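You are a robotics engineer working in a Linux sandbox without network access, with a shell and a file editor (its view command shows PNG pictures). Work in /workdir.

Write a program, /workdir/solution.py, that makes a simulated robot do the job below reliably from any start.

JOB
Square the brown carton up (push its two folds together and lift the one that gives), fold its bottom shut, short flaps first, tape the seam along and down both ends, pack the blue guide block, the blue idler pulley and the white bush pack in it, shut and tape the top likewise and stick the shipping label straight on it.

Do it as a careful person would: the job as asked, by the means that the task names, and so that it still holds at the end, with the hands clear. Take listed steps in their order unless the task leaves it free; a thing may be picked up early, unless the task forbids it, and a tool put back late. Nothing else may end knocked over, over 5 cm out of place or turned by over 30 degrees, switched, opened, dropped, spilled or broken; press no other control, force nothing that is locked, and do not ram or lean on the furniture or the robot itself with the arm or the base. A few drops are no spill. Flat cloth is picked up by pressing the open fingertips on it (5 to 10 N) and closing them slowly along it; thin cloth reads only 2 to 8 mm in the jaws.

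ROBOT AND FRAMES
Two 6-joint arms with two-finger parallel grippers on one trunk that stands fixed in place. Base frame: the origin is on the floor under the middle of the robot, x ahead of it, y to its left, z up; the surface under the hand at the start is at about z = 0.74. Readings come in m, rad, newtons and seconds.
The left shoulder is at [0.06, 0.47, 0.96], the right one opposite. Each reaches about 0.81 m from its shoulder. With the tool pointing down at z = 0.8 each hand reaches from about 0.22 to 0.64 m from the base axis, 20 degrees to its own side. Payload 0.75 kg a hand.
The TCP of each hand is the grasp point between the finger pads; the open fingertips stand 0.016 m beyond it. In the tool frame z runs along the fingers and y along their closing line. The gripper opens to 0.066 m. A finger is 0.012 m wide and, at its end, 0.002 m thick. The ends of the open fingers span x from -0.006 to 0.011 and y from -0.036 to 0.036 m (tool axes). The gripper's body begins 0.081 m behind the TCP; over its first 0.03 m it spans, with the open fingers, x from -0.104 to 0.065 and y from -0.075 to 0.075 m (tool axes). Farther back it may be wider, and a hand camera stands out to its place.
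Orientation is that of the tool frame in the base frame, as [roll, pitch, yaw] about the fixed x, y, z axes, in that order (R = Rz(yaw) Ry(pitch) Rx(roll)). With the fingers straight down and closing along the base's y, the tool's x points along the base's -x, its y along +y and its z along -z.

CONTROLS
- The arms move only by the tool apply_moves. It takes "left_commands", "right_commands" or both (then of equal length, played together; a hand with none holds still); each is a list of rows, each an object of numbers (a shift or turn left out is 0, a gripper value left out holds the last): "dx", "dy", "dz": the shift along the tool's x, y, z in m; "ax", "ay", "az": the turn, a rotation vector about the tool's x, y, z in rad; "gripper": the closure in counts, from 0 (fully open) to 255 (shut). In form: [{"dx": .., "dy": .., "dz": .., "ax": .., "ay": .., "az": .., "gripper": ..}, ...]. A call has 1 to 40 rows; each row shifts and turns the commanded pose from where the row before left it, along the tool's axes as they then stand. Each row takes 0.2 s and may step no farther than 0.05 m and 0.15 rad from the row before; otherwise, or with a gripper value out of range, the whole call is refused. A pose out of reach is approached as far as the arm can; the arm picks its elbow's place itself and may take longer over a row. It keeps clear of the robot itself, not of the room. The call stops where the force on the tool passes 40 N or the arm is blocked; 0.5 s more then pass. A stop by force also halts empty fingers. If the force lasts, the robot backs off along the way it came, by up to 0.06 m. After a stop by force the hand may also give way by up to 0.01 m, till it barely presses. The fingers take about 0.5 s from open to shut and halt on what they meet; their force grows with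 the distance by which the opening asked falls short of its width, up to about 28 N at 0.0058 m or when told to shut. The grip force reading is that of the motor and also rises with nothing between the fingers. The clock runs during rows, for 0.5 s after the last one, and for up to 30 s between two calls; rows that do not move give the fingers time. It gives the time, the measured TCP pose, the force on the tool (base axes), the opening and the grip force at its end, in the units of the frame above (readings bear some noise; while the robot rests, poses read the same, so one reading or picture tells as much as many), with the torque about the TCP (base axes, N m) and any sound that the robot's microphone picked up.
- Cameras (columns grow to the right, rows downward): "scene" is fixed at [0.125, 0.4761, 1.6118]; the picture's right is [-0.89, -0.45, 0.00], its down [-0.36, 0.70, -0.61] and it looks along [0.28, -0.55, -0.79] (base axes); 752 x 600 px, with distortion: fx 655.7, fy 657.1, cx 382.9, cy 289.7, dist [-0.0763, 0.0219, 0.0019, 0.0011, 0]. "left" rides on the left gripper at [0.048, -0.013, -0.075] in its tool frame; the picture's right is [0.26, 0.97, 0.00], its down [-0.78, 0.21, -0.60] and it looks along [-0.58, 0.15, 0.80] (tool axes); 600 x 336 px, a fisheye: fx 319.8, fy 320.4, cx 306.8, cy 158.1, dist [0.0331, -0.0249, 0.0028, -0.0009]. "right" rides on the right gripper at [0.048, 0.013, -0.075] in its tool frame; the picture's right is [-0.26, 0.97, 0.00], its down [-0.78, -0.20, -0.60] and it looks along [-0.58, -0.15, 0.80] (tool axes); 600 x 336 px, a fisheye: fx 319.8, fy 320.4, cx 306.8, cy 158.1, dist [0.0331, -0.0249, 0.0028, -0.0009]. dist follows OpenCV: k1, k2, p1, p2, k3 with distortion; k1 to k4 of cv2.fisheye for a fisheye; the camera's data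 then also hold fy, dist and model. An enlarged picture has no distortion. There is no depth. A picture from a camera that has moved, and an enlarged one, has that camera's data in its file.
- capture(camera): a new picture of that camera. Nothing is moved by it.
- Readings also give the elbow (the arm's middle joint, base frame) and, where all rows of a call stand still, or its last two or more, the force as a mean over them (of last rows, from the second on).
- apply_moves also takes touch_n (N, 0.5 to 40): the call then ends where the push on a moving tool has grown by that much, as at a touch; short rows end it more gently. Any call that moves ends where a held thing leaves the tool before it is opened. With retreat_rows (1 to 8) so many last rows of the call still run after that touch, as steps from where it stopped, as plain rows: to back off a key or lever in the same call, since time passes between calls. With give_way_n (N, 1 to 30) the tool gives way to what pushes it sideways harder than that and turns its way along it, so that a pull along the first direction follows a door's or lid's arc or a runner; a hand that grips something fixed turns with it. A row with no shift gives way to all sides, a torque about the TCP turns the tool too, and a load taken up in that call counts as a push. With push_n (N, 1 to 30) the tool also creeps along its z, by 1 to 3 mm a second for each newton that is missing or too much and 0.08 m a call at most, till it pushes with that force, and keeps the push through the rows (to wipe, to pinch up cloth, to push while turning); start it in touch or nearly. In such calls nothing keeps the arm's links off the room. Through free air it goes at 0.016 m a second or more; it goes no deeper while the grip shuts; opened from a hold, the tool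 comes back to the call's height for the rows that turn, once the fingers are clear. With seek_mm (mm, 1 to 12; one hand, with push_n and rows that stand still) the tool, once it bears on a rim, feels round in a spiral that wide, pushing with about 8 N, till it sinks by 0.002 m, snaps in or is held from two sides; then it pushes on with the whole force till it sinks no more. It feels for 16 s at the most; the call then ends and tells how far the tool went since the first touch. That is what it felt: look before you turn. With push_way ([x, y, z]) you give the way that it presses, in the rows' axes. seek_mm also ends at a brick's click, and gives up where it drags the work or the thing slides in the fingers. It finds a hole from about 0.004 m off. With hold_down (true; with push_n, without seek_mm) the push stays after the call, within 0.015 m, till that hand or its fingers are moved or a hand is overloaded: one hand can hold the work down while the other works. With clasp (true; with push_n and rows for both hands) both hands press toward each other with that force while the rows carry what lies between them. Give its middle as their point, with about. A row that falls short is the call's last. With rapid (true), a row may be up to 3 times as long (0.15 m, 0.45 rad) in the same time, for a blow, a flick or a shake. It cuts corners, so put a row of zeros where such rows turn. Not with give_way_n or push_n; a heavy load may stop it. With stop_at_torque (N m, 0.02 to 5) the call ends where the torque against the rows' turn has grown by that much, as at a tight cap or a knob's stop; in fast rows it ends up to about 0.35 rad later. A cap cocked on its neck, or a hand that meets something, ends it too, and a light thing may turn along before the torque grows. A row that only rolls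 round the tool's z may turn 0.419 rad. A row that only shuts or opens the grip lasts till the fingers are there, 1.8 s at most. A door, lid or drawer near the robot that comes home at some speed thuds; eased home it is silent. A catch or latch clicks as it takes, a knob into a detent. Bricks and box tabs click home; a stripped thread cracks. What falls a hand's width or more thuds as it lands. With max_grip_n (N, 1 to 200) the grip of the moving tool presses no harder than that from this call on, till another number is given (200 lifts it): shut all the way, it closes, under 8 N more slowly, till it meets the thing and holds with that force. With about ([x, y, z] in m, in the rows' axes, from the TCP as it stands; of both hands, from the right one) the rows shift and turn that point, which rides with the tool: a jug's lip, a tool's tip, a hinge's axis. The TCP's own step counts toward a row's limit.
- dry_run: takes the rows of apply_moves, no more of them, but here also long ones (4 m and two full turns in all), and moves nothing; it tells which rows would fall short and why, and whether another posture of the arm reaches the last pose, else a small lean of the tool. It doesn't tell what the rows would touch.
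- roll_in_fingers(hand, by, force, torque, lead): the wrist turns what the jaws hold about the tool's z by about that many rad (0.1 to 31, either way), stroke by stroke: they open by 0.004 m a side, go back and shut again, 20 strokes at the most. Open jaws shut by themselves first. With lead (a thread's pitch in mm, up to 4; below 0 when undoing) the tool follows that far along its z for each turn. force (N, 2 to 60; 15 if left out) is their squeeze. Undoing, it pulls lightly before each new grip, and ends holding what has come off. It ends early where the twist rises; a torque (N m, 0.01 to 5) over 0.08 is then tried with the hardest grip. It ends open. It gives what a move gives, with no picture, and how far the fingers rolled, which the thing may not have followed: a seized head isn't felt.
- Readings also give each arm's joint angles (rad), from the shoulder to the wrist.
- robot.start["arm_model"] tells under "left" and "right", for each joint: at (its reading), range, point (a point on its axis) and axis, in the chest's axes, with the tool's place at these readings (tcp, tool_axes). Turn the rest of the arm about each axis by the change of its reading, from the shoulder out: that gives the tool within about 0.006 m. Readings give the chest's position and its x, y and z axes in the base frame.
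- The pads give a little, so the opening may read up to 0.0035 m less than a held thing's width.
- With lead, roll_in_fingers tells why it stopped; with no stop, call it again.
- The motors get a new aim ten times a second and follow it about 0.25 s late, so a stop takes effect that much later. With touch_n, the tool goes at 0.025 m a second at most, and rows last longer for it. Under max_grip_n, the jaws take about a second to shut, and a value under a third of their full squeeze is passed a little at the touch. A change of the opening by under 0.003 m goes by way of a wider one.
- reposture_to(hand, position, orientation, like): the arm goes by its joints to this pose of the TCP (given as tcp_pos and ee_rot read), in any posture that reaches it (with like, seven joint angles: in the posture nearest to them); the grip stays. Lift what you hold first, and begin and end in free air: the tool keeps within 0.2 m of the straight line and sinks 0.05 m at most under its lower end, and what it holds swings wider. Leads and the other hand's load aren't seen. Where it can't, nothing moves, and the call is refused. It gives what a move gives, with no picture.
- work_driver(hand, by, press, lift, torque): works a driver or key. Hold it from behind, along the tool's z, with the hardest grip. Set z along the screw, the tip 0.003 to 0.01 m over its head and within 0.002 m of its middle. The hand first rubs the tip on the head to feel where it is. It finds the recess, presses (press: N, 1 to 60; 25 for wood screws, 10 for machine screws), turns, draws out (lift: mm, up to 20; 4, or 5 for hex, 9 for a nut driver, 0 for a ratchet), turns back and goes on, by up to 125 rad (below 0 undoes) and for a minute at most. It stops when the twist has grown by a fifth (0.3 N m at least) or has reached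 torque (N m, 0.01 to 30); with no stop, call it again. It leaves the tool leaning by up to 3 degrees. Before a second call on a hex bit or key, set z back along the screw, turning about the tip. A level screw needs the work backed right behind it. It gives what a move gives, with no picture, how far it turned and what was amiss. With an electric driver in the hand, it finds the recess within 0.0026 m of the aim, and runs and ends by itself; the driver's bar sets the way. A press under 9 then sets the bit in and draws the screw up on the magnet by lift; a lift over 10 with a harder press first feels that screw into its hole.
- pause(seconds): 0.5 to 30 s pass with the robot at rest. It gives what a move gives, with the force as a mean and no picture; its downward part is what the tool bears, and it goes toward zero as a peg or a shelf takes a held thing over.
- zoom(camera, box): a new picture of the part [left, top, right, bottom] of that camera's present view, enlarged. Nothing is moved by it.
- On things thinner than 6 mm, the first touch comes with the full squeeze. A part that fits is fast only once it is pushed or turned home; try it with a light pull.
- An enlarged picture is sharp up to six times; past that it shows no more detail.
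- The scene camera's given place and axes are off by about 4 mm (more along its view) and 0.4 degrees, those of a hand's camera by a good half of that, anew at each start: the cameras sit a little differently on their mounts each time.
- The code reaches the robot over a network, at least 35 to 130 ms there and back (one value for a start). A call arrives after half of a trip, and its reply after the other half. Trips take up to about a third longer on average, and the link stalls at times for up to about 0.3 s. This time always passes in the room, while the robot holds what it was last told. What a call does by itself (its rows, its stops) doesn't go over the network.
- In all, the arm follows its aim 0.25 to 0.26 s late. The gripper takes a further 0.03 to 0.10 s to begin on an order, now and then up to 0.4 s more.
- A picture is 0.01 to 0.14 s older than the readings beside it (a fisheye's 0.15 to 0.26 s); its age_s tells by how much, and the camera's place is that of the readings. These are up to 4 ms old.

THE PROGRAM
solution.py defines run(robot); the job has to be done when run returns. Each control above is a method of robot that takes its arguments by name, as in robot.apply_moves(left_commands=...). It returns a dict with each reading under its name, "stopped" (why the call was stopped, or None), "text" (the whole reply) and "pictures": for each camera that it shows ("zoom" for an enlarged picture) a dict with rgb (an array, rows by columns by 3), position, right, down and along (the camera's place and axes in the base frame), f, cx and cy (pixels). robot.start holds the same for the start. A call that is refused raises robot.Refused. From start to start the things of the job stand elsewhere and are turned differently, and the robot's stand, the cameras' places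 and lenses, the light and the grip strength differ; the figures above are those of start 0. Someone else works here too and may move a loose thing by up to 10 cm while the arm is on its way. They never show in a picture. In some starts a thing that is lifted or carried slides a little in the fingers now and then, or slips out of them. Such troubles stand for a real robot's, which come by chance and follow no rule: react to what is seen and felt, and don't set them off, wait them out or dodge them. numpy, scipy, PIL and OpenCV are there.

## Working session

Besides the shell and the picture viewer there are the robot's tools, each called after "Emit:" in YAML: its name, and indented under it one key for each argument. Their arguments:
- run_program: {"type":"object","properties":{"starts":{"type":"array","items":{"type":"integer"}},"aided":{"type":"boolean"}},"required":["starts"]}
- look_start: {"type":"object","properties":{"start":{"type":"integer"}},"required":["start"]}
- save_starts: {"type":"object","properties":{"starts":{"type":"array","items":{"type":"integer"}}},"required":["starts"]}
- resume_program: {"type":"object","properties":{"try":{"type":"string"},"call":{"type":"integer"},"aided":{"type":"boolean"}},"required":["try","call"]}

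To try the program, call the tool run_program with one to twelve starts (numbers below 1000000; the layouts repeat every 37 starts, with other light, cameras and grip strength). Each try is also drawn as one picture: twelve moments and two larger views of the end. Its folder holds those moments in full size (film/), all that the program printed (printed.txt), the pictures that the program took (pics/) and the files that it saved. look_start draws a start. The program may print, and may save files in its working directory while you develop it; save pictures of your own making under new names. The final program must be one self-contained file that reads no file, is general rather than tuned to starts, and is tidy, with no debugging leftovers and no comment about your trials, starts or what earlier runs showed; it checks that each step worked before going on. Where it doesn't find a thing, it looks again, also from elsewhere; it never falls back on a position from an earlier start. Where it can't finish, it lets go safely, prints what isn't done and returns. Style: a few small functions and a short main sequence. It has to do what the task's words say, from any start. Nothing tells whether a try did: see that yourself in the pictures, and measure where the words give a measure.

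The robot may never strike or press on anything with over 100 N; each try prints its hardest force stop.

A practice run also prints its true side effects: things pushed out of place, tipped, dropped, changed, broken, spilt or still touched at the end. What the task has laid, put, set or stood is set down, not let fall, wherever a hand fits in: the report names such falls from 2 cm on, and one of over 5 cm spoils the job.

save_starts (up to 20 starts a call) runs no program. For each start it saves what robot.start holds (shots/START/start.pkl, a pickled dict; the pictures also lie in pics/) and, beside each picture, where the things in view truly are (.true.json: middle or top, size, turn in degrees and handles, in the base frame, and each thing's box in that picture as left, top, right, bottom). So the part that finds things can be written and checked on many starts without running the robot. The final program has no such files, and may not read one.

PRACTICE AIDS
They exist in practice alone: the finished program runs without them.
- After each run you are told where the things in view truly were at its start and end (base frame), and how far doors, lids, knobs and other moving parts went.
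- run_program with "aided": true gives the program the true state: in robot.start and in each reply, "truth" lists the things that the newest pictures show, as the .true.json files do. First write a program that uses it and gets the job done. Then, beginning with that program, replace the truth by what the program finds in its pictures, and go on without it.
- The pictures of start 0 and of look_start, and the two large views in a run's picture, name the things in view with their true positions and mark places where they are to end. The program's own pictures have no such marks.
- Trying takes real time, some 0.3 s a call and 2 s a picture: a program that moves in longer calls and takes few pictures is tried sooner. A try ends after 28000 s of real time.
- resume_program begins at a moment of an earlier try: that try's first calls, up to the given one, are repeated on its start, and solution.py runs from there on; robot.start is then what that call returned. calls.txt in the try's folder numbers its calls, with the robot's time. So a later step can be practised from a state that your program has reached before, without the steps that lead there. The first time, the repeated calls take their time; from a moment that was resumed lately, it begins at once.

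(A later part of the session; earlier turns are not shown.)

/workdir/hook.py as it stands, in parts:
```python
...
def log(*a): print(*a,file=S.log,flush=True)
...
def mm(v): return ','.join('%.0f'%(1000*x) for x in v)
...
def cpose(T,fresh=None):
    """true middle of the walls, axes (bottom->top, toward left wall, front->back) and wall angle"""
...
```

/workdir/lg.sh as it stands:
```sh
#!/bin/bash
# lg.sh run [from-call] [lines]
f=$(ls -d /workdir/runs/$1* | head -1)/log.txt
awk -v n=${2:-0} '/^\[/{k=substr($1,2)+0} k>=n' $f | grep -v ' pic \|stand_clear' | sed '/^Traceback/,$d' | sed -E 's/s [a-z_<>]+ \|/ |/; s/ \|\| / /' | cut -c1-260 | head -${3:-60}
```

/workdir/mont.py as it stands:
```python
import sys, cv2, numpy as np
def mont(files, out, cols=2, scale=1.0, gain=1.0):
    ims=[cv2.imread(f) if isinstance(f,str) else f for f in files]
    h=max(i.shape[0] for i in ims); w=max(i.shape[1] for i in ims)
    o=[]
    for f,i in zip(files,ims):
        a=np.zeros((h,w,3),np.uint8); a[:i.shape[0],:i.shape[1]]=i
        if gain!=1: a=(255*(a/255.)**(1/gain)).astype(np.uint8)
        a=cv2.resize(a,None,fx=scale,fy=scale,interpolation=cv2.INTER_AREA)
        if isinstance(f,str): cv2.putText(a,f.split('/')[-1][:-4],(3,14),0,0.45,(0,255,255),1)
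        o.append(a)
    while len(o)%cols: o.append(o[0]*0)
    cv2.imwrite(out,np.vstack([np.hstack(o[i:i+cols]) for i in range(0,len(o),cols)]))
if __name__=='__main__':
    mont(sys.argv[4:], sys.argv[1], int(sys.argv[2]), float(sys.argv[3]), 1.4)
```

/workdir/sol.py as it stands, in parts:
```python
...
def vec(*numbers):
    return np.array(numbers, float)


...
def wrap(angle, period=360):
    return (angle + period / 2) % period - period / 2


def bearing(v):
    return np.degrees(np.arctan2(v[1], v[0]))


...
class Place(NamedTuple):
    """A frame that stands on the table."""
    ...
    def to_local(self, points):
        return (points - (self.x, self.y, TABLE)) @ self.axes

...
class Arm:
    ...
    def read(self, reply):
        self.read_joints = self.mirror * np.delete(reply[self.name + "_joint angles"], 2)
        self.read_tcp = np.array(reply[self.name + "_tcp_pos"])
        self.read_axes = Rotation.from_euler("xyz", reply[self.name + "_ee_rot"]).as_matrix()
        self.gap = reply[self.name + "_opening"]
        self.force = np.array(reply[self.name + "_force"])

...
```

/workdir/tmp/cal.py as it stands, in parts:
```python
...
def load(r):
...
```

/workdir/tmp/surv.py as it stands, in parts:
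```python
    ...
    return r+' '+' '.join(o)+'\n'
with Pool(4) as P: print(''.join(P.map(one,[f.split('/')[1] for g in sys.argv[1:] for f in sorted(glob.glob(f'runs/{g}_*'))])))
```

Emit:
run_program:
  starts: [29,22,12,15,16,25,30,34]
  aided: true

```text
start 29: the program ran to its end; ended at 1276 s after 540 calls; force stops 0; side effects: none; picture: runs/096_start29/film.png
truly, at the start (base frame, m): brown carton middle [0.402, -0.255, 0.742], turned -61.0 degrees; blue guide block middle [0.496, 0.026, 0.754], turned -53.0 degrees; brown carton inside top [0.363, -0.276, 0.828], turned -61.0 degrees; blue idler pulley middle [0.406, 0.129, 0.753], turned -1.0 degrees; white bush pack middle [0.51, 0.188, 0.755], turned -49.0 degrees; shipping label middle [0.656, -0.092, 0.815], turned -85.0 degrees; brown carton back wall middle [0.484, -0.404, 0.752], turned to 178.0 degrees (shut 90.0, open 0.0); brown carton back bottom flap middle [0.401, -0.449, 0.752], turned to 0.0 degrees (shut 90.0, open 0.0); brown carton front bottom flap middle [0.32, -0.3, 0.742], turned to 0.0 degrees (shut 90.0, open 0.0); brown carton left wall middle [0.385, -0.224, 0.749], turned to 2.0 degrees (shut 90.0, open 0.0); brown carton left bottom flap middle [0.306, -0.267, 0.749], turned to 0.0 degrees (shut 90.0, open 0.0); brown carton back top flap middle [0.566, -0.359, 0.752], turned to 0.0 degrees (shut 90.0, open 0.0); brown carton left top flap middle [0.464, -0.181, 0.749], turned to 0.0 degrees (shut 90.0, open 0.0); brown carton front top flap middle [0.485, -0.21, 0.742], turned to 0.0 degrees (shut 90.0, open 0.0); red tape gun middle [0.532, -0.61, 0.769], turned 26.0 degrees; label feeder middle [0.682, -0.089, 0.777], turned -85.0 degrees
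truly, at the end (base frame, m): brown carton middle [0.428, -0.131, 0.792], turned -52.0 degrees; shipping label middle [0.392, -0.172, 0.845], turned 36.0 degrees; red tape gun middle [0.531, -0.61, 0.769], turned 27.0 degrees; brown carton right wall middle [0.436, -0.281, 0.792], turned to 88.8 degrees (shut 90.0, open 0.0); brown carton right top flap middle [0.409, -0.248, 0.839], turned to 90.3 degrees (shut 90.0, open 0.0); brown carton back top flap middle [0.328, -0.214, 0.843], turned to 90.0 degrees (shut 90.0, open 0.0); brown carton back wall middle [0.294, -0.241, 0.792], turned to 91.2 degrees (shut 90.0, open 0.0)
truly, parts that move: brown carton back wall turns from 90 (shut) to 0 (open) degrees: 178 at the start, 45.1 to 178 on the way, 91.2 at the end; brown carton back bottom flap turns from 90 (shut) to 0 (open) degrees: 0 at the start, 0 to 90.5 on the way, 90 at the end; brown carton front bottom flap turns from 90 (shut) to 0 (open) degrees: 0 at the start, 0 to 90.4 on the way, 90 at the end; brown carton left wall turns from 90 (shut) to 0 (open) degrees: 2 at the start, 2 to 134.9 on the way, 88.8 at the end; brown carton left bottom flap turns from 90 (shut) to 0 (open) degrees: 0 at the start, 0 to 151.6 on the way, 89.7 at the end; brown carton back top flap turns from 90 (shut) to 0 (open) degrees: 0 at the start, -1.3 to 90.3 on the way, 90 at the end; brown carton left top flap turns from 90 (shut) to 0 (open) degrees: 0 at the start, 0 to 150.8 on the way, 91.9 at the end; brown carton front top flap turns from 90 (shut) to 0 (open) degrees: 0 at the start, -0.3 to 90.4 on the way, 90.3 at the end
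  ! call 118 pick<clear_goods stopped in row 13 (left hand): the held thing left the tool; the commanded pose is now the measured one {}
DONE 1276s call 540 C 361,-186,792 y38 up90 p0 w89 bt90 rt90

start 22: the program ran to its end; ended at 526 s after 247 calls; force stops 1, the hardest at 40 N; side effects: tape gun is still touched; picture: runs/096_start22/film.png
truly, at the start (base frame, m): brown carton middle [0.483, -0.27, 0.742], turned -101.0 degrees; blue guide block middle [0.423, -0.068, 0.754], turned -90.0 degrees; brown carton inside top [0.439, -0.262, 0.828], turned -101.0 degrees; blue idler pulley middle [0.286, -0.126, 0.753], turned -55.0 degrees; white bush pack middle [0.298, 0.075, 0.755], turned -11.0 degrees; shipping label middle [0.504, 0.071, 0.815], turned -92.0 degrees; brown carton back wall middle [0.451, -0.437, 0.752], turned to 178.0 degrees (shut 90.0, open 0.0); brown carton back bottom flap middle [0.359, -0.419, 0.752], turned to 0.0 degrees (shut 90.0, open 0.0); brown carton front bottom flap middle [0.391, -0.252, 0.742], turned to 0.0 degrees (shut 90.0, open 0.0); brown carton back top flap middle [0.543, -0.455, 0.752], turned to 0.0 degrees (shut 90.0, open 0.0); brown carton left wall middle [0.49, -0.236, 0.749], turned to 2.0 degrees (shut 90.0, open 0.0); brown carton left bottom flap middle [0.402, -0.218, 0.749], turned to 0.0 degrees (shut 90.0, open 0.0); brown carton front top flap middle [0.575, -0.288, 0.742], turned to 0.0 degrees (shut 90.0, open 0.0); brown carton left top flap middle [0.578, -0.253, 0.749], turned to 0.0 degrees (shut 90.0, open 0.0); leaflet middle [0.723, -0.323, 0.873], turned -105.0 degrees; label feeder middle [0.53, 0.07, 0.777], turned -92.0 degrees
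truly, at the end (base frame, m): brown carton middle [0.319, -0.215, 0.876], turned -50.0 degrees; blue guide block middle [0.449, 0.241, 0.754], turned 91.0 degrees; brown carton inside top [0.386, -0.159, 0.921], turned -50.0 degrees; blue idler pulley middle [0.564, 0.285, 0.753], turned -78.0 degrees; white bush pack middle [0.307, 0.22, 0.755], turned 0.0 degrees; shipping label middle [0.504, 0.071, 0.815], turned -92.0 degrees; red tape gun middle [0.278, -0.065, 1.159], turned -139.0 degrees; brown carton left bottom flap middle [0.336, -0.102, 0.922], turned to 91.2 degrees (shut 90.0, open 0.0); brown carton left wall middle [0.31, -0.068, 0.876], turned to 87.7 degrees (shut 90.0, open 0.0); brown carton back bottom flap middle [0.423, -0.136, 0.927], turned to 90.4 degrees (shut 90.0, open 0.0); brown carton front bottom flap middle [0.352, -0.187, 0.927], turned to 90.3 degrees (shut 90.0, open 0.0); brown carton back wall middle [0.456, -0.108, 0.876], turned to 92.3 degrees (shut 90.0, open 0.0); brown carton right bottom flap middle [0.44, -0.221, 0.92], turned to 94.7 degrees (shut 90.0, open 0.0); brown carton left top flap middle [0.31, -0.069, 0.787], turned to 1.1 degrees (shut 90.0, open 0.0); brown carton back top flap middle [0.456, -0.108, 0.783], turned to 0.0 degrees (shut 90.0, open 0.0); brown carton right wall middle [0.466, -0.255, 0.876], turned to 87.7 degrees (shut 90.0, open 0.0)
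truly, parts that move: brown carton back wall turns from 90 (shut) to 0 (open) degrees: 178 at the start, 45 to 178 on the way, 92.3 at the end; brown carton back bottom flap turns from 90 (shut) to 0 (open) degrees: 0 at the start, 0 to 90.5 on the way, 90.4 at the end; brown carton front bottom flap turns from 90 (shut) to 0 (open) degrees: 0 at the start, 0 to 90.3 on the way, 90.3 at the end; brown carton back top flap turns from 90 (shut) to 0 (open) degrees: 0 at the start, -1.9 to 1.6 on the way, 0 at the end; brown carton left wall turns from 90 (shut) to 0 (open) degrees: 2 at the start, 2 to 135 on the way, 87.7 at the end; brown carton left bottom flap turns from 90 (shut) to 0 (open) degrees: 0 at the start, 0 to 149.5 on the way, 91.2 at the end; brown carton front top flap turns from 90 (shut) to 0 (open) degrees: 0 at the start, -0.4 to 4.6 on the way, 2.2 at the end; brown carton left top flap turns from 90 (shut) to 0 (open) degrees: 0 at the start, 0 to 3.4 on the way, 1.1 at the end
  ! call 243 stand_clear<run_tape  {'left hand out of reach, approached as far as the arm can': 'row 5 (row 5: the arm would meet the other arm; short by 0.01 m and 0.017 rad)'}
  ! call 244 stand_clear<run_tape stopped in row 4 (left hand): the force on the tool passed its limit at 40 N (the readings are from after the stop); the commanded pose is now the measured one {}
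  ! call 246 stand_clear<run_tape stopped in row 5 (left hand): the arm was blocked (hand on the other arm); the commanded pose is now the measured one {}
FAILED step 6 call 247 526s: an arm was stopped on its way C 388,-161,876 y40 up-90 p0 w88 bb90 fb90 ft2 lb91 lt1 rb94

start 12: the program ran to its end; ended at 1497 s after 600 calls; force stops 2, the hardest at 40 N; side effects: none; picture: runs/096_start12/film.png
truly, at the start (base frame, m): brown carton middle [0.419, -0.089, 0.742], turned -67.0 degrees; blue guide block middle [0.339, 0.104, 0.754], turned -111.0 degrees; brown carton inside top [0.378, -0.107, 0.828], turned -67.0 degrees; blue idler pulley middle [0.307, 0.222, 0.753], turned -176.0 degrees; white bush pack middle [0.421, 0.218, 0.755], turned 84.0 degrees; shipping label middle [0.609, 0.112, 0.815], turned -72.0 degrees; brown carton left bottom flap middle [0.323, -0.092, 0.749], turned to 0.0 degrees (shut 90.0, open 0.0); brown carton front bottom flap middle [0.333, -0.126, 0.742], turned to 0.0 degrees (shut 90.0, open 0.0); brown carton left wall middle [0.405, -0.057, 0.749], turned to 2.0 degrees (shut 90.0, open 0.0); brown carton left top flap middle [0.488, -0.022, 0.749], turned to 0.0 degrees (shut 90.0, open 0.0); brown carton back bottom flap middle [0.399, -0.282, 0.752], turned to 0.0 degrees (shut 90.0, open 0.0); brown carton front top flap middle [0.506, -0.053, 0.742], turned to 0.0 degrees (shut 90.0, open 0.0); brown carton back wall middle [0.486, -0.246, 0.752], turned to 178.0 degrees (shut 90.0, open 0.0); brown carton right bottom flap middle [0.417, -0.313, 0.745], turned to -0.0 degrees (shut 90.0, open 0.0); brown carton back top flap middle [0.572, -0.209, 0.752], turned to 0.0 degrees (shut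 90.0, open 0.0); label feeder middle [0.634, 0.12, 0.777], turned -72.0 degrees
truly, at the end (base frame, m): brown carton middle [0.456, -0.102, 0.792], turned -50.0 degrees; shipping label middle [0.425, -0.135, 0.845], turned -140.0 degrees; red tape gun middle [0.453, -0.499, 0.769], turned 30.0 degrees; brown carton right top flap middle [0.44, -0.22, 0.839], turned to 90.1 degrees (shut 90.0, open 0.0); brown carton right wall middle [0.469, -0.252, 0.792], turned to 88.9 degrees (shut 90.0, open 0.0); brown carton back top flap middle [0.358, -0.188, 0.843], turned to 90.1 degrees (shut 90.0, open 0.0); brown carton back wall middle [0.325, -0.216, 0.792], turned to 91.1 degrees (shut 90.0, open 0.0); brown carton front top flap middle [0.423, -0.13, 0.843], turned to 90.3 degrees (shut 90.0, open 0.0); brown carton left top flap middle [0.34, -0.098, 0.838], turned to 91.3 degrees (shut 90.0, open 0.0); brown carton front bottom flap middle [0.423, -0.13, 0.742], turned to 90.0 degrees (shut 90.0, open 0.0)
truly, parts that move: brown carton left bottom flap turns from 90 (shut) to 0 (open) degrees: 0 at the start, -0.1 to 148.4 on the way, 89.8 at the end; brown carton front bottom flap turns from 90 (shut) to 0 (open) degrees: 0 at the start, 0 to 90.4 on the way, 90 at the end; brown carton left wall turns from 90 (shut) to 0 (open) degrees: 2 at the start, 2 to 135 on the way, 88.9 at the end; brown carton left top flap turns from 90 (shut) to 0 (open) degrees: 0 at the start, 0 to 149.9 on the way, 91.3 at the end; brown carton back bottom flap turns from 90 (shut) to 0 (open) degrees: 0 at the start, 0 to 90.5 on the way, 90 at the end; brown carton front top flap turns from 90 (shut) to 0 (open) degrees: 0 at the start, -0.2 to 90.4 on the way, 90.3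 at the end; brown carton back wall turns from 90 (shut) to 0 (open) degrees: 178 at the start, 45 to 178 on the way, 91.1 at the end; brown carton right bottom flap turns from 90 (shut) to 0 (open) degrees: -0 at the start, -0 to 157.5 on the way, 89.8 at the end
  ! call 134 bend_beyond_square<square_up stopped in row 5 (left hand): the force on the tool passed its limit at 40 N (the readings are from after the stop); the commanded pose is now the measured one {}
  ! call 174 bend_beyond_square<square_up stopped in row 5 (left hand): the force on the tool passed its limit at 40 N (the readings are from after the stop); the commanded pose is now the measured one {}
DONE 1496s call 600 C 391,-159,792 y40 up90 p0 w89 bt90 fb90 ft90 lt91 rt90

start 15: the program ran to its end; ended at 1144 s after 472 calls; force stops 0; side effects: none; picture: runs/096_start15/film.png
truly, at the start (base frame, m): brown carton middle [0.474, -0.139, 0.742], turned -84.0 degrees; blue guide block middle [0.478, 0.048, 0.754], turned -79.0 degrees; brown carton inside top [0.43, -0.144, 0.828], turned -84.0 degrees; blue idler pulley middle [0.378, 0.195, 0.753], turned 120.0 degrees; white bush pack middle [0.456, 0.157, 0.755], turned -85.0 degrees; shipping label middle [0.614, 0.207, 0.815], turned -119.0 degrees; brown carton left bottom flap middle [0.381, -0.113, 0.749], turned to 0.0 degrees (shut 90.0, open 0.0); brown carton front bottom flap middle [0.381, -0.148, 0.742], turned to 0.0 degrees (shut 90.0, open 0.0); brown carton left wall middle [0.471, -0.104, 0.749], turned to 2.0 degrees (shut 90.0, open 0.0); brown carton back bottom flap middle [0.398, -0.318, 0.752], turned to 0.0 degrees (shut 90.0, open 0.0); brown carton left top flap middle [0.56, -0.095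, 0.749], turned to 0.0 degrees (shut 90.0, open 0.0); brown carton back wall middle [0.491, -0.308, 0.752], turned to 178.0 degrees (shut 90.0, open 0.0); brown carton right bottom flap middle [0.405, -0.352, 0.745], turned to -0.0 degrees (shut 90.0, open 0.0); brown carton front top flap middle [0.568, -0.13, 0.742], turned to 0.0 degrees (shut 90.0, open 0.0); brown carton right wall middle [0.494, -0.343, 0.745], turned to 2.0 degrees (shut 90.0, open 0.0); label feeder middle [0.637, 0.194, 0.777], turned -119.0 degrees
truly, at the end (base frame, m): brown carton middle [0.451, -0.119, 0.792], turned -53.0 degrees; shipping label middle [0.417, -0.151, 0.845], turned -142.0 degrees; brown carton left top flap middle [0.336, -0.109, 0.838], turned to 91.7 degrees (shut 90.0, open 0.0); brown carton back top flap middle [0.348, -0.2, 0.843], turned to 90.1 degrees (shut 90.0, open 0.0); brown carton front top flap middle [0.416, -0.145, 0.843], turned to 90.3 degrees (shut 90.0, open 0.0); brown carton left wall middle [0.309, -0.075, 0.792], turned to 88.8 degrees (shut 90.0, open 0.0)
truly, parts that move: brown carton left bottom flap turns from 90 (shut) to 0 (open) degrees: 0 at the start, 0 to 152.3 on the way, 89.8 at the end; brown carton front bottom flap turns from 90 (shut) to 0 (open) degrees: 0 at the start, 0 to 90.3 on the way, 90 at the end; brown carton left wall turns from 90 (shut) to 0 (open) degrees: 2 at the start, 2 to 134.6 on the way, 88.8 at the end; brown carton back bottom flap turns from 90 (shut) to 0 (open) degrees: 0 at the start, 0 to 90.4 on the way, 90 at the end; brown carton left top flap turns from 90 (shut) to 0 (open) degrees: 0 at the start, 0 to 150.4 on the way, 91.7 at the end; brown carton back wall turns from 90 (shut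) to 0 (open) degrees: 178 at the start, 45.4 to 178 on the way, 91.2 at the end; brown carton right bottom flap turns from 90 (shut) to 0 (open) degrees: -0 at the start, -0 to 156.3 on the way, 89.7 at the end; brown carton front top flap turns from 90 (shut) to 0 (open) degrees: 0 at the start, -0.6 to 90.4 on the way, 90.3 at the end
  ! call 470 stand_clear<stick_label stopped in row 10 (left hand): the arm was blocked (hand on the other arm); the commanded pose is now the measured one {}
  ! call 471 stand_clear<stick_label stopped in row 9 (right hand): the arm was blocked (hand on the other arm); the commanded pose is now the measured one {}
  ! call 472 stand_clear<stick_label stopped in row 7 (right hand): the arm was blocked (hand on the other arm); the commanded pose is now the measured one {}
FAILED step 11 call 472 1144s: an arm was stopped on its way C 382,-173,792 y37 up90 p-0 w89 bt90 ft90 lt91

start 16: the program ran to its end; ended at 1347 s after 552 calls; force stops 1, the hardest at 40 N; side effects: none; picture: runs/096_start16/film.png
truly, at the start (base frame, m): brown carton middle [0.47, -0.065, 0.742], turned -90.0 degrees; blue guide block middle [0.395, 0.125, 0.754], turned -87.0 degrees; brown carton inside top [0.425, -0.065, 0.828], turned -90.0 degrees; blue idler pulley middle [0.314, 0.251, 0.753], turned 6.0 degrees; white bush pack middle [0.502, 0.228, 0.755], turned -177.0 degrees; shipping label middle [0.585, 0.17, 0.815], turned -90.0 degrees; label feeder middle [0.611, 0.17, 0.777], turned -90.0 degrees; brown carton left bottom flap middle [0.38, -0.03, 0.749], turned to 0.0 degrees (shut 90.0, open 0.0); brown carton front bottom flap middle [0.376, -0.065, 0.742], turned to 0.0 degrees (shut 90.0, open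 0.0); brown carton back bottom flap middle [0.376, -0.235, 0.752], turned to 0.0 degrees (shut 90.0, open 0.0); brown carton left wall middle [0.47, -0.03, 0.749], turned to 2.0 degrees (shut 90.0, open 0.0); brown carton right bottom flap middle [0.38, -0.27, 0.745], turned to -0.0 degrees (shut 90.0, open 0.0); brown carton back wall middle [0.47, -0.235, 0.752], turned to 178.0 degrees (shut 90.0, open 0.0); brown carton right wall middle [0.47, -0.27, 0.745], turned to 2.0 degrees (shut 90.0, open 0.0); brown carton left top flap middle [0.56, -0.03, 0.749], turned to 0.0 degrees (shut 90.0, open 0.0); brown carton front top flap middle [0.564, -0.065, 0.742], turned to 0.0 degrees (shut 90.0, open 0.0)
truly, at the end (base frame, m): brown carton middle [0.462, -0.104, 0.792], turned -50.0 degrees; shipping label middle [0.431, -0.138, 0.845], turned -141.0 degrees; red tape gun middle [0.49, -0.477, 0.769], turned 9.0 degrees; brown carton right top flap middle [0.446, -0.222, 0.839], turned to 90.3 degrees (shut 90.0, open 0.0); brown carton right wall middle [0.474, -0.254, 0.792], turned to 88.8 degrees (shut 90.0, open 0.0); brown carton back top flap middle [0.364, -0.19, 0.843], turned to 90.0 degrees (shut 90.0, open 0.0); brown carton back wall middle [0.331, -0.217, 0.792], turned to 91.2 degrees (shut 90.0, open 0.0); brown carton front top flap middle [0.429, -0.131, 0.843], turned to 90.3 degrees (shut 90.0, open 0.0); brown carton left top flap middle [0.347, -0.099, 0.838], turned to 92.1 degrees (shut 90.0, open 0.0); brown carton front bottom flap middle [0.429, -0.131, 0.742], turned to 90.0 degrees (shut 90.0, open 0.0); brown carton left wall middle [0.319, -0.067, 0.792], turned to 88.8 degrees (shut 90.0, open 0.0)
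truly, parts that move: brown carton left bottom flap turns from 90 (shut) to 0 (open) degrees: 0 at the start, 0 to 150.1 on the way, 89.8 at the end; brown carton front bottom flap turns from 90 (shut) to 0 (open) degrees: 0 at the start, 0 to 90.3 on the way, 90 at the end; brown carton back bottom flap turns from 90 (shut) to 0 (open) degrees: 0 at the start, 0 to 90.5 on the way, 90 at the end; brown carton left wall turns from 90 (shut) to 0 (open) degrees: 2 at the start, 2 to 135 on the way, 88.8 at the end; brown carton right bottom flap turns from 90 (shut) to 0 (open) degrees: -0 at the start, -0 to 157.6 on the way, 89.8 at the end; brown carton back wall turns from 90 (shut) to 0 (open) degrees: 178 at the start, 45 to 178 on the way, 91.2 at the end; brown carton right wall turns from 90 (shut) to 0 (open) degrees: 2 at the start, 2 to 135 on the way, 88.8 at the end; brown carton left top flap turns from 90 (shut) to 0 (open) degrees: 0 at the start, 0 to 151 on the way, 92.1 at the end
  ! call 212 follows<roll_tape stopped in row 24 (left hand): the force on the tool passed its limit at 40 N (the readings are from after the stop); the commanded pose is now the measured one {'heard': 'rip'}
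  ! call 528 stand_clear<stick_label stopped in row 11 (left hand): the arm was blocked (hand on the other arm); the commanded pose is now the measured one {}
  ! call 529 stand_clear<stick_label  {'right hand out of reach, approached as far as the arm can': 'row 5 (row 5: the arm would meet the other arm; short by 0.019 m and 0.035 rad)'}
DONE 1347s call 552 C 396,-161,792 y40 up90 p-0 w89 bt90 fb90 ft90 lt92 rt90

start 25: the program ran to its end; ended at 965 s after 398 calls; force stops 0; side effects: none; picture: runs/096_start25/film.png
truly, at the start (base frame, m): brown carton middle [0.332, -0.137, 0.742], turned -73.0 degrees; blue guide block middle [0.444, 0.079, 0.754], turned -110.0 degrees; brown carton inside top [0.289, -0.15, 0.828], turned -73.0 degrees; blue idler pulley middle [0.309, 0.186, 0.753], turned 127.0 degrees; white bush pack middle [0.29, 0.067, 0.755], turned 4.0 degrees; shipping label middle [0.597, 0.09, 0.815], turned -57.0 degrees; brown carton back wall middle [0.38, -0.3, 0.752], turned to 178.0 degrees (shut 90.0, open 0.0); brown carton left top flap middle [0.408, -0.077, 0.749], turned to 0.0 degrees (shut 90.0, open 0.0); brown carton back bottom flap middle [0.291, -0.327, 0.752], turned to 0.0 degrees (shut 90.0, open 0.0); brown carton left wall middle [0.322, -0.103, 0.749], turned to 2.0 degrees (shut 90.0, open 0.0); brown carton back top flap middle [0.47, -0.273, 0.752], turned to 0.0 degrees (shut 90.0, open 0.0); brown carton front bottom flap middle [0.242, -0.164, 0.742], turned to 0.0 degrees (shut 90.0, open 0.0); brown carton left bottom flap middle [0.236, -0.129, 0.749], turned to 0.0 degrees (shut 90.0, open 0.0); brown carton front top flap middle [0.422, -0.11, 0.742], turned to 0.0 degrees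 (shut 90.0, open 0.0); label feeder middle [0.618, 0.104, 0.777], turned -57.0 degrees
truly, at the end (base frame, m): brown carton middle [0.466, -0.101, 0.792], turned -50.0 degrees; blue guide block middle [0.416, -0.121, 0.76], turned -136.0 degrees; brown carton inside top [0.399, -0.157, 0.748], turned -50.0 degrees; blue idler pulley middle [0.398, -0.216, 0.76], turned -1.0 degrees; white bush pack middle [0.357, -0.168, 0.761], turned -49.0 degrees; shipping label middle [0.597, 0.09, 0.815], turned -57.0 degrees; brown carton front top flap middle [0.46, -0.106, 0.886], turned to 10.3 degrees (shut 90.0, open 0.0); brown carton back top flap middle [0.333, -0.213, 0.886], turned to 0.4 degrees (shut 90.0, open 0.0); brown carton left top flap middle [0.348, -0.097, 0.844], turned to 83.3 degrees (shut 90.0, open 0.0); brown carton back wall middle [0.333, -0.213, 0.792], turned to 90.2 degrees (shut 90.0, open 0.0); brown carton right top flap middle [0.45, -0.218, 0.843], turned to 84.3 degrees (shut 90.0, open 0.0); brown carton left wall middle [0.321, -0.064, 0.792], turned to 89.8 degrees (shut 90.0, open 0.0); brown carton front bottom flap middle [0.432, -0.129, 0.742], turned to 90.0 degrees (shut 90.0, open 0.0); brown carton right wall middle [0.477, -0.251, 0.792], turned to 89.8 degrees (shut 90.0, open 0.0); brown carton back bottom flap middle [0.366, -0.186, 0.742], turned to 90.0 degrees (shut 90.0, open 0.0); brown carton left bottom flap middle [0.349, -0.097, 0.745], turned to 89.7 degrees (shut 90.0, open 0.0)
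truly, parts that move: brown carton back wall turns from 90 (shut) to 0 (open) degrees: 178 at the start, 45.8 to 178 on the way, 90.2 at the end; brown carton left top flap turns from 90 (shut) to 0 (open) degrees: 0 at the start, 0 to 137.1 on the way, 83.3 at the end; brown carton back bottom flap turns from 90 (shut) to 0 (open) degrees: 0 at the start, 0 to 90.5 on the way, 90 at the end; brown carton left wall turns from 90 (shut) to 0 (open) degrees: 2 at the start, 2 to 134.2 on the way, 89.8 at the end; brown carton back top flap turns from 90 (shut) to 0 (open) degrees: 0 at the start, -0.5 to 1.9 on the way, 0.4 at the end; brown carton front bottom flap turns from 90 (shut) to 0 (open) degrees: 0 at the start, 0 to 90.3 on the way, 90 at the end; brown carton left bottom flap turns from 90 (shut) to 0 (open) degrees: 0 at the start, 0 to 149.8 on the way, 89.7 at the end; brown carton front top flap turns from 90 (shut) to 0 (open) degrees: 0 at the start, -0.3 to 23.9 on the way, 10.3 at the end
FAILED step 9 call 398 965s: the flaps jam C 399,-157,792 y40 up90 p0 w90 bb90 fb90 ft10 lb89 lt83 rt84

start 30: the program ran to its end; ended at 1009 s after 425 calls; force stops 2, the hardest at 40 N; side effects: tape gun is still touched; picture: runs/096_start30/film.png
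truly, at the start (base frame, m): brown carton middle [0.423, -0.138, 0.742], turned -106.0 degrees; blue guide block middle [0.348, 0.309, 0.754], turned 80.0 degrees; brown carton inside top [0.38, -0.126, 0.828], turned -106.0 degrees; blue idler pulley middle [0.406, 0.065, 0.753], turned 160.0 degrees; white bush pack middle [0.43, 0.149, 0.755], turned 168.0 degrees; shipping label middle [0.584, 0.081, 0.815], turned -99.0 degrees; brown carton left wall middle [0.433, -0.105, 0.749], turned to 2.0 degrees (shut 90.0, open 0.0); brown carton front bottom flap middle [0.333, -0.112, 0.742], turned to 0.0 degrees (shut 90.0, open 0.0); brown carton left bottom flap middle [0.347, -0.079, 0.749], turned to 0.0 degrees (shut 90.0, open 0.0); brown carton back wall middle [0.375, -0.302, 0.752], turned to 178.0 degrees (shut 90.0, open 0.0); brown carton back bottom flap middle [0.285, -0.275, 0.752], turned to 0.0 degrees (shut 90.0, open 0.0); brown carton front top flap middle [0.513, -0.165, 0.742], turned to 0.0 degrees (shut 90.0, open 0.0); brown carton left top flap middle [0.519, -0.13, 0.749], turned to 0.0 degrees (shut 90.0, open 0.0); brown carton back top flap middle [0.465, -0.328, 0.752], turned to 0.0 degrees (shut 90.0, open 0.0); label feeder middle [0.609, 0.077, 0.777], turned -99.0 degrees; red tape gun middle [0.539, -0.518, 0.769], turned 27.0 degrees
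truly, at the end (base frame, m): brown carton middle [0.461, -0.105, 0.792], turned -53.0 degrees; brown carton inside top [0.392, -0.158, 0.748], turned -53.0 degrees; shipping label middle [0.584, 0.081, 0.815], turned -99.0 degrees; red tape gun middle [0.253, -0.022, 1.057], turned -169.0 degrees; brown carton left top flap middle [0.346, -0.096, 0.838], turned to 92.1 degrees (shut 90.0, open 0.0); brown carton front top flap middle [0.427, -0.131, 0.843], turned to 90.3 degrees (shut 90.0, open 0.0); brown carton back top flap middle [0.36, -0.187, 0.843], turned to 90.2 degrees (shut 90.0, open 0.0); brown carton left wall middle [0.32, -0.062, 0.792], turned to 88.8 degrees (shut 90.0, open 0.0); brown carton right top flap middle [0.44, -0.222, 0.838], turned to 90.9 degrees (shut 90.0, open 0.0); brown carton back wall middle [0.325, -0.213, 0.792], turned to 91.2 degrees (shut 90.0, open 0.0); brown carton right wall middle [0.467, -0.256, 0.792], turned to 88.8 degrees (shut 90.0, open 0.0); label feeder middle [0.609, 0.077, 0.777], turned -99.0 degrees
truly, parts that move: brown carton left wall turns from 90 (shut) to 0 (open) degrees: 2 at the start, 2 to 135 on the way, 88.8 at the end; brown carton front bottom flap turns from 90 (shut) to 0 (open) degrees: 0 at the start, 0 to 90.3 on the way, 90 at the end; brown carton left bottom flap turns from 90 (shut) to 0 (open) degrees: 0 at the start, 0 to 150 on the way, 89.7 at the end; brown carton back wall turns from 90 (shut) to 0 (open) degrees: 178 at the start, 45 to 178 on the way, 91.2 at the end; brown carton back bottom flap turns from 90 (shut) to 0 (open) degrees: 0 at the start, 0 to 90.5 on the way, 90 at the end; brown carton front top flap turns from 90 (shut) to 0 (open) degrees: 0 at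 the start, 0 to 90.4 on the way, 90.3 at the end; brown carton left top flap turns from 90 (shut) to 0 (open) degrees: 0 at the start, 0 to 151.1 on the way, 92.1 at the end; brown carton back top flap turns from 90 (shut) to 0 (open) degrees: 0 at the start, -1.6 to 90.3 on the way, 90.2 at the end
  ! call 227 stand_clear<run_tape stopped in row 9 (left hand): the arm was blocked (hand on the other arm); the commanded pose is now the measured one {}
  ! call 229 stand_clear<run_tape stopped in row 5 (left hand): the force on the tool passed its limit at 40 N (the readings are from after the stop); the commanded pose is now the measured one {}
  ! call 420 stand_clear<run_tape stopped in row 9 (left hand): the arm was blocked; the commanded pose is now the measured one {'left hand out of reach, approached as far as the arm can': 'row 8 (row 8: the arm would meet the other arm; short by 0.031 m and 0.07 rad)'}
  ! call 422 stand_clear<run_tape stopped in row 6 (left hand): the force on the tool passed its limit at 40 N (the readings are from after the stop); the commanded pose is now the measured one {}
  ! call 424 stand_clear<run_tape stopped in row 1 (right hand): the arm was blocked; the commanded pose is now the measured one {}
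FAILED step 10 call 425 1009s: an arm was stopped on its way C 393,-159,792 y37 up90 p-0 w89 bt90 ft90 lt92 rt90

start 34: the program ran to its end; ended at 1292 s after 522 calls; force stops 0; side effects: none; picture: runs/096_start34/film.png
truly, at the start (base frame, m): brown carton middle [0.47, -0.165, 0.742], turned -90.0 degrees; blue guide block middle [0.323, 0.011, 0.754], turned -167.0 degrees; brown carton inside top [0.425, -0.165, 0.828], turned -90.0 degrees; blue idler pulley middle [0.343, 0.168, 0.753], turned 130.0 degrees; white bush pack middle [0.469, 0.218, 0.755], turned -168.0 degrees; shipping label middle [0.585, 0.07, 0.815], turned -90.0 degrees; brown carton back bottom flap middle [0.376, -0.335, 0.752], turned to 0.0 degrees (shut 90.0, open 0.0); brown carton back wall middle [0.47, -0.335, 0.752], turned to 178.0 degrees (shut 90.0, open 0.0); brown carton right bottom flap middle [0.38, -0.37, 0.745], turned to -0.0 degrees (shut 90.0, open 0.0); brown carton right wall middle [0.47, -0.37, 0.745], turned to 2.0 degrees (shut 90.0, open 0.0); brown carton front bottom flap middle [0.376, -0.165, 0.742], turned to 0.0 degrees (shut 90.0, open 0.0); brown carton left bottom flap middle [0.38, -0.13, 0.749], turned to 0.0 degrees (shut 90.0, open 0.0); brown carton left wall middle [0.47, -0.13, 0.749], turned to 2.0 degrees (shut 90.0, open 0.0); brown carton back top flap middle [0.564, -0.335, 0.752], turned to 0.0 degrees (shut 90.0, open 0.0); brown carton right top flap middle [0.56, -0.37, 0.745], turned to -0.0 degrees (shut 90.0, open 0.0); brown carton front top flap middle [0.564, -0.165, 0.742], turned to 0.0 degrees (shut 90.0, open 0.0)
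truly, at the end (base frame, m): brown carton middle [0.46, -0.098, 0.792], turned -49.0 degrees; blue guide block middle [0.411, -0.117, 0.76], turned -136.0 degrees; brown carton inside top [0.394, -0.155, 0.748], turned -49.0 degrees; blue idler pulley middle [0.397, -0.213, 0.76], turned 143.0 degrees; white bush pack middle [0.355, -0.166, 0.761], turned 132.0 degrees; shipping label middle [0.585, 0.07, 0.815], turned -90.0 degrees; brown carton front top flap middle [0.453, -0.104, 0.885], turned to 12.1 degrees (shut 90.0, open 0.0); brown carton back top flap middle [0.329, -0.211, 0.886], turned to 0.6 degrees (shut 90.0, open 0.0); brown carton left top flap middle [0.342, -0.095, 0.844], turned to 83.3 degrees (shut 90.0, open 0.0); brown carton right top flap middle [0.446, -0.214, 0.843], turned to 84.6 degrees (shut 90.0, open 0.0); brown carton back wall middle [0.328, -0.211, 0.792], turned to 89.9 degrees (shut 90.0, open 0.0); brown carton left wall middle [0.314, -0.063, 0.792], turned to 90.1 degrees (shut 90.0, open 0.0); brown carton front bottom flap middle [0.427, -0.126, 0.742], turned to 90.0 degrees (shut 90.0, open 0.0); brown carton right wall middle [0.474, -0.247, 0.792], turned to 90.1 degrees (shut 90.0, open 0.0); brown carton back bottom flap middle [0.361, -0.183, 0.742], turned to 90.0 degrees (shut 90.0, open 0.0); brown carton left bottom flap middle [0.342, -0.095, 0.745], turned to 89.7 degrees (shut 90.0, open 0.0)
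truly, parts that move: brown carton back bottom flap turns from 90 (shut) to 0 (open) degrees: 0 at the start, 0 to 90.5 on the way, 90 at the end; brown carton back wall turns from 90 (shut) to 0 (open) degrees: 178 at the start, 45 to 178 on the way, 89.9 at the end; brown carton right bottom flap turns from 90 (shut) to 0 (open) degrees: -0 at the start, -0 to 157.2 on the way, 89.7 at the end; brown carton right wall turns from 90 (shut) to 0 (open) degrees: 2 at the start, 2 to 135 on the way, 90.1 at the end; brown carton front bottom flap turns from 90 (shut) to 0 (open) degrees: 0 at the start, 0 to 90.4 on the way, 90 at the end; brown carton left bottom flap turns from 90 (shut) to 0 (open) degrees: 0 at the start, 0 to 149.6 on the way, 89.7 at the end; brown carton left wall turns from 90 (shut) to 0 (open) degrees: 2 at the start, 2 to 135 on the way, 90.1 at the end; brown carton back top flap turns from 90 (shut) to 0 (open) degrees: 0 at the start, -2.6 to 1.7 on the way, 0.6 at the end
  ! call 282 lay_gun<put_gun stopped in row 22 (right hand): the held thing left the tool; the commanded pose is now the measured one {}
FAILED step 9 call 522 1292s: the flaps jam C 394,-155,792 y41 up90 p0 w90 bb90 fb90 ft12 lb89 lt83 rt84
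```

```bash
cd /workdir; ls runs/096_start12/film; for s in 29 12 16; do grep "pic right look_closely<stick_label" runs/096_start$s/log.txt | tr -d '[]' | awk -v s=$s '{printf "runs/096_start%s/my/%03d_right.png\n",s,$1}'; done > tmp/l.txt; for s in 25 34; do grep "pic right look_closely<measured" runs/096_start$s/log.txt | tail -1| tr -d '[]' | awk -v s=$s '{printf "runs/096_start%s/my/%03d_right.png\n",s,$1}'; done >> tmp/l.txt;  grep "pic right look_closely<measured" runs/096_start12/log.txt | tail -1| tr -d '[]' | awk '{printf "runs/096_start12/my/%03d_right.png\n",$1}' >> tmp/l.txt; python3 mont.py tmp/a.png 3 0.75 $(cat tmp/l.txt)
```

```text
00_0s.png
01_87s.png
02_186s.png
03_302s.png
04_393s.png
05_545s.png
06_791s.png
07_913s.png
08_987s.png
09_1114s.png
10_1352s.png
11_1497s.png
```

View /workdir/tmp/a.png

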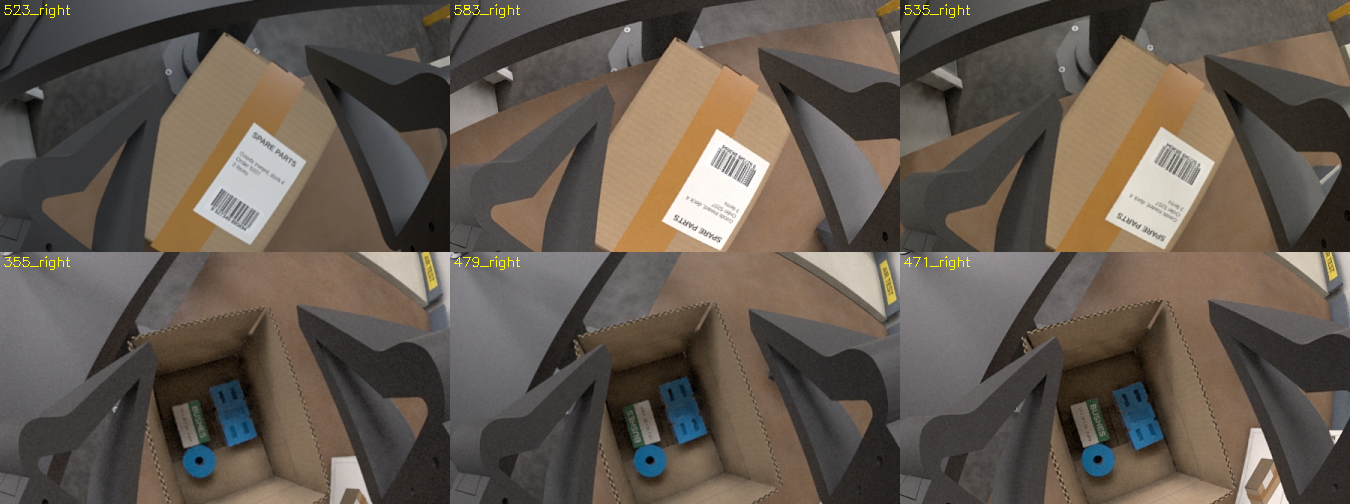

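```bash
cd /workdir; cat > tmp/goods.py <<'E'
import sys; sys.path.insert(0,'/workdir')
from hook import *
import glob
for r in sorted(sum((glob.glob(f'runs/{g}_*') for g in sys.argv[1:]),[])):
    L=open(r+'/log.txt').read()
    if '===== 9' not in L: continue
    L=L[L.index('===== 9'):]; n=re.search(r'\[(\d+)\] pic right look_closely<measured',L)
    if not n: continue
    d=pickle.load(open(f'{r}/my/{int(n[1]):03d}_right.pkl','rb')); T=d['T']; c,R=cpose(T,d['fresh']); P=Place(c[0],c[1],wrap(bearing(R[:,1])-90,180))
    print(r[5:],*[f"{k.split()[-1]} {mm(P.to_local(vec(*T[k]['centre'])))}"+('' if 'pul' in k else f" y{wrap(T[k]['yaw']-P.yaw,90):.0f}") for k in ('blue guide block','blue idler pulley','white bush pack')],'max',*[max(map(int,re.findall(f' {k}(\\d+)',L)),default=0) for k in ('lt','rt')])
E
python3 tmp/goods.py 096; ./lg.sh 096_start12 129 9 | cut -c1-200; echo; ./lg.sh 096_start16 209 5| cut -c1-220; echo; grep -A5 "^\[241\]" runs/096_start22/log.txt | cut -c1-200; grep -B3 -A3 "^\[470\]" runs/096_start15/log.txt | cut -c1-200
```

```text
096_start12 block 43,4,21 y3 pulley -43,-45,20 pack -37,18,21 y0 max 149 139
096_start15 block 39,3,21 y1 pulley -38,-48,20 pack -37,15,21 y1 max 150 139
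096_start16 block 41,7,21 y2 pulley -41,-53,20 pack -36,8,21 y-1 max 150 139
096_start25 block 39,18,20 y2 pulley -39,-45,20 pack -35,19,21 y1 max 137 139
096_start29 block 39,2,21 y-1 pulley -41,-52,20 pack -37,11,21 y-2 max 150 139
096_start30 block 37,2,21 y1 pulley -40,-49,20 pack -38,14,21 y0 max 150 139
096_start34 block 40,17,20 y2 pulley -39,-47,20 pack -35,15,21 y-0 max 137 139
[130] 239 | l 359,-16,844 e -1,-4,3 f -1,2,1 o0 C 365,-226,747 y2 up0 p0 w2
[131] 243 | l 364,-13,742 e 4,-1,1 f -2,18,7 o0 | r 379,-431,742 e 0,-2,-2 f 2,-19,-0 o9 C 365,-217,747 y2 up0 p0 w2
[132] 246 | l 365,-14,743 e 4,-2,2 f -1,7,6 o0 | r 377,-370,870 e 2,-2,1 f 2,-6,2 o11 C 364,-186,810 y2 up0 p0 w51
[133] 248 | l 365,-14,743 e 5,-2,2 f -0,4,5 o0 | r 373,-264,911 e 2,-4,0 f -2,-4,12 o12 C 362,-133,830 y1 up-0 p1 w91
  ! call 134 bend_beyond_square<square_up stopped in row 5 (left hand): the force on the tool passed its limit at 40 N (the readings are from after the stop); the commanded pose is now the measured on
[134] 250 | l 367,-32,743 e 0,0,0 f 1,-1,-1 o0 | r 369,-290,910 e 0,0,0 f -1,-2,3 o11 C 362,-156,829 y0 up0 p0 w88
[135] 251 | r 370,-288,913 e 1,2,3 f -2,-2,-1 o11 C 362,-155,830 y0 up0 p-0 w88
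[136] 253 | l 353,166,897 e -5,-1,4 f 3,-2,-2 o0 C 358,-150,780 y-3 up0 p-0 w26
[137] 256 | r 367,-191,861 e -1,2,-5 f -3,-3,0 o11 C 358,-150,781 y-3 up0 p0 w26

[209] 478 | l 340,-107,934 e -3,-4,1 f -2,4,23 o65 | r 521,-283,1139 e -0,2,-3 f 5,1,-1 o22 ROLLER -14,-134,39 sl95 hand95 F 4,-2,-1 t85 C 384,-158,876 y41 up-90 p0 w88 bb90 fb90 ft2 lb91 rb96
  ! call 212 follows<roll_tape stopped in row 24 (left hand): the force on the tool passed its limit at 40 N (the readings are from after the stop); the commanded pose is now the measured one {'heard': 'rip'}
[213] 486 | l 342,-104,936 e -1,-1,3 f 2,-6,14 o65 ROLLER -3,-139,-59 sl148 hand149 F -4,4,-4 t87 C 386,-156,877 y41 up-90 p-0 w88 bb90 bt2 fb90 lb91 rb96
[213] 486 | l 342,-104,936 e -1,-1,3 f 2,-6,14 o65 | r 606,-370,935 e 0,1,1 f -6,1,-4 o22 ROLLER -3,-139,-59 sl148 hand149 F -4,4,-4 t87 C 386,-156,877 y41 up-90 p-0 w88 bb90 bt2 fb90 lb91 rb96
  ! call 214 run_tape<tape_seam  {'heard': 'snap'}

[241] 518s run_tape<tape_seam | l 421,-103,936 e 2,-1,3 f 1,-1,20 o0 | r 306,-34,1163 e 2,-0,-7 f 0,1,-6 o22 ROLLER -4,186,64 sl91 hand89 F 1,1,-6 t88 || C 387,-162,876 y40 up-90 p0 w88 bb90 fb90 ft3 
[242] 520s run_tape<tape_seam | l 422,-102,1014 e 3,-0,-9 f -0,0,-3 o0 | r 306,-34,1163 e 2,-0,-7 f 1,1,-6 o22 ROLLER -4,187,64 sl91 hand89 F 2,0,-6 t88 || C 388,-161,876 y40 up-90 p0 w88 bb90 fb90 ft
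  ! call 243 stand_clear<run_tape  {'left hand out of reach, approached as far as the arm can': 'row 5 (row 5: the arm would meet the other arm; short by 0.01 m and 0.017 rad)'}
[243] 521s stand_clear<run_tape | l 325,-72,1039 e 0,0,0 f 16,-3,-2 o66 | r 275,-22,1170 e -30,12,-0 f -11,-3,-3 o22 ROLLER -93,205,69 sl88 hand91 F -11,5,-3 t61 || C 388,-161,876 y40 up-90 p0 w88 bb9
  ! call 244 stand_clear<run_tape stopped in row 4 (left hand): the force on the tool passed its limit at 40 N (the readings are from after the stop); the commanded pose is now the measured one {}
[245] 523s ran_on<stand_clear | r 291,-27,1172 e -13,7,2 f -4,-5,-12 o22 <gun 39,-17,-15 -53,0,-29 t50> || C 388,-161,876 y40 up-90 p0 w88 bb90 fb90 ft2 lb91 lt1 rb94
[467] 1127s press_label<stick_label | l 357,-55,959 e 3,3,-6 f 0,-1,-2 o12 | r 423,-146,851 e 0,-1,1 f -0,0,13 o0 <label 9,0,-4 t0> || C 382,-172,792 y37 up90 p-0 w89 bt90 fb90 ft90 lt91 rt90
[469] 1137s press_label<stick_label | r 394,-108,939 e 1,-2,-1 f -1,1,-2 o0 || C 382,-172,792 y37 up90 p-0 w89 bt90 fb90 ft90 lt91 rt90
  ! call 470 stand_clear<stick_label stopped in row 10 (left hand): the arm was blocked (hand on the other arm); the commanded pose is now the measured one {}
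[470] 1139s stand_clear<stick_label | l 317,-68,1057 e 0,0,0 f 0,-0,1 o66 | r 319,-18,1069 e 0,0,0 f 1,1,0 o66 || C 382,-172,792 y37 up90 p-0 w89 bt90 fb90 ft90 lt91 rt90
  ! call 471 stand_clear<stick_label stopped in row 9 (right hand): the arm was blocked (hand on the other arm); the commanded pose is now the measured one {}
[471] 1142s stand_clear<stick_label | l 283,-65,1137 e 0,0,0 f -0,2,1 o66 | r 272,1,1147 e 0,0,0 f 0,-0,1 o66 || C 382,-172,792 y37 up90 p-0 w89 bt90 fb90 ft90 lt91 rt90
  ! call 472 stand_clear<stick_label stopped in row 7 (right hand): the arm was blocked (hand on the other arm); the commanded pose is now the measured one {}
```

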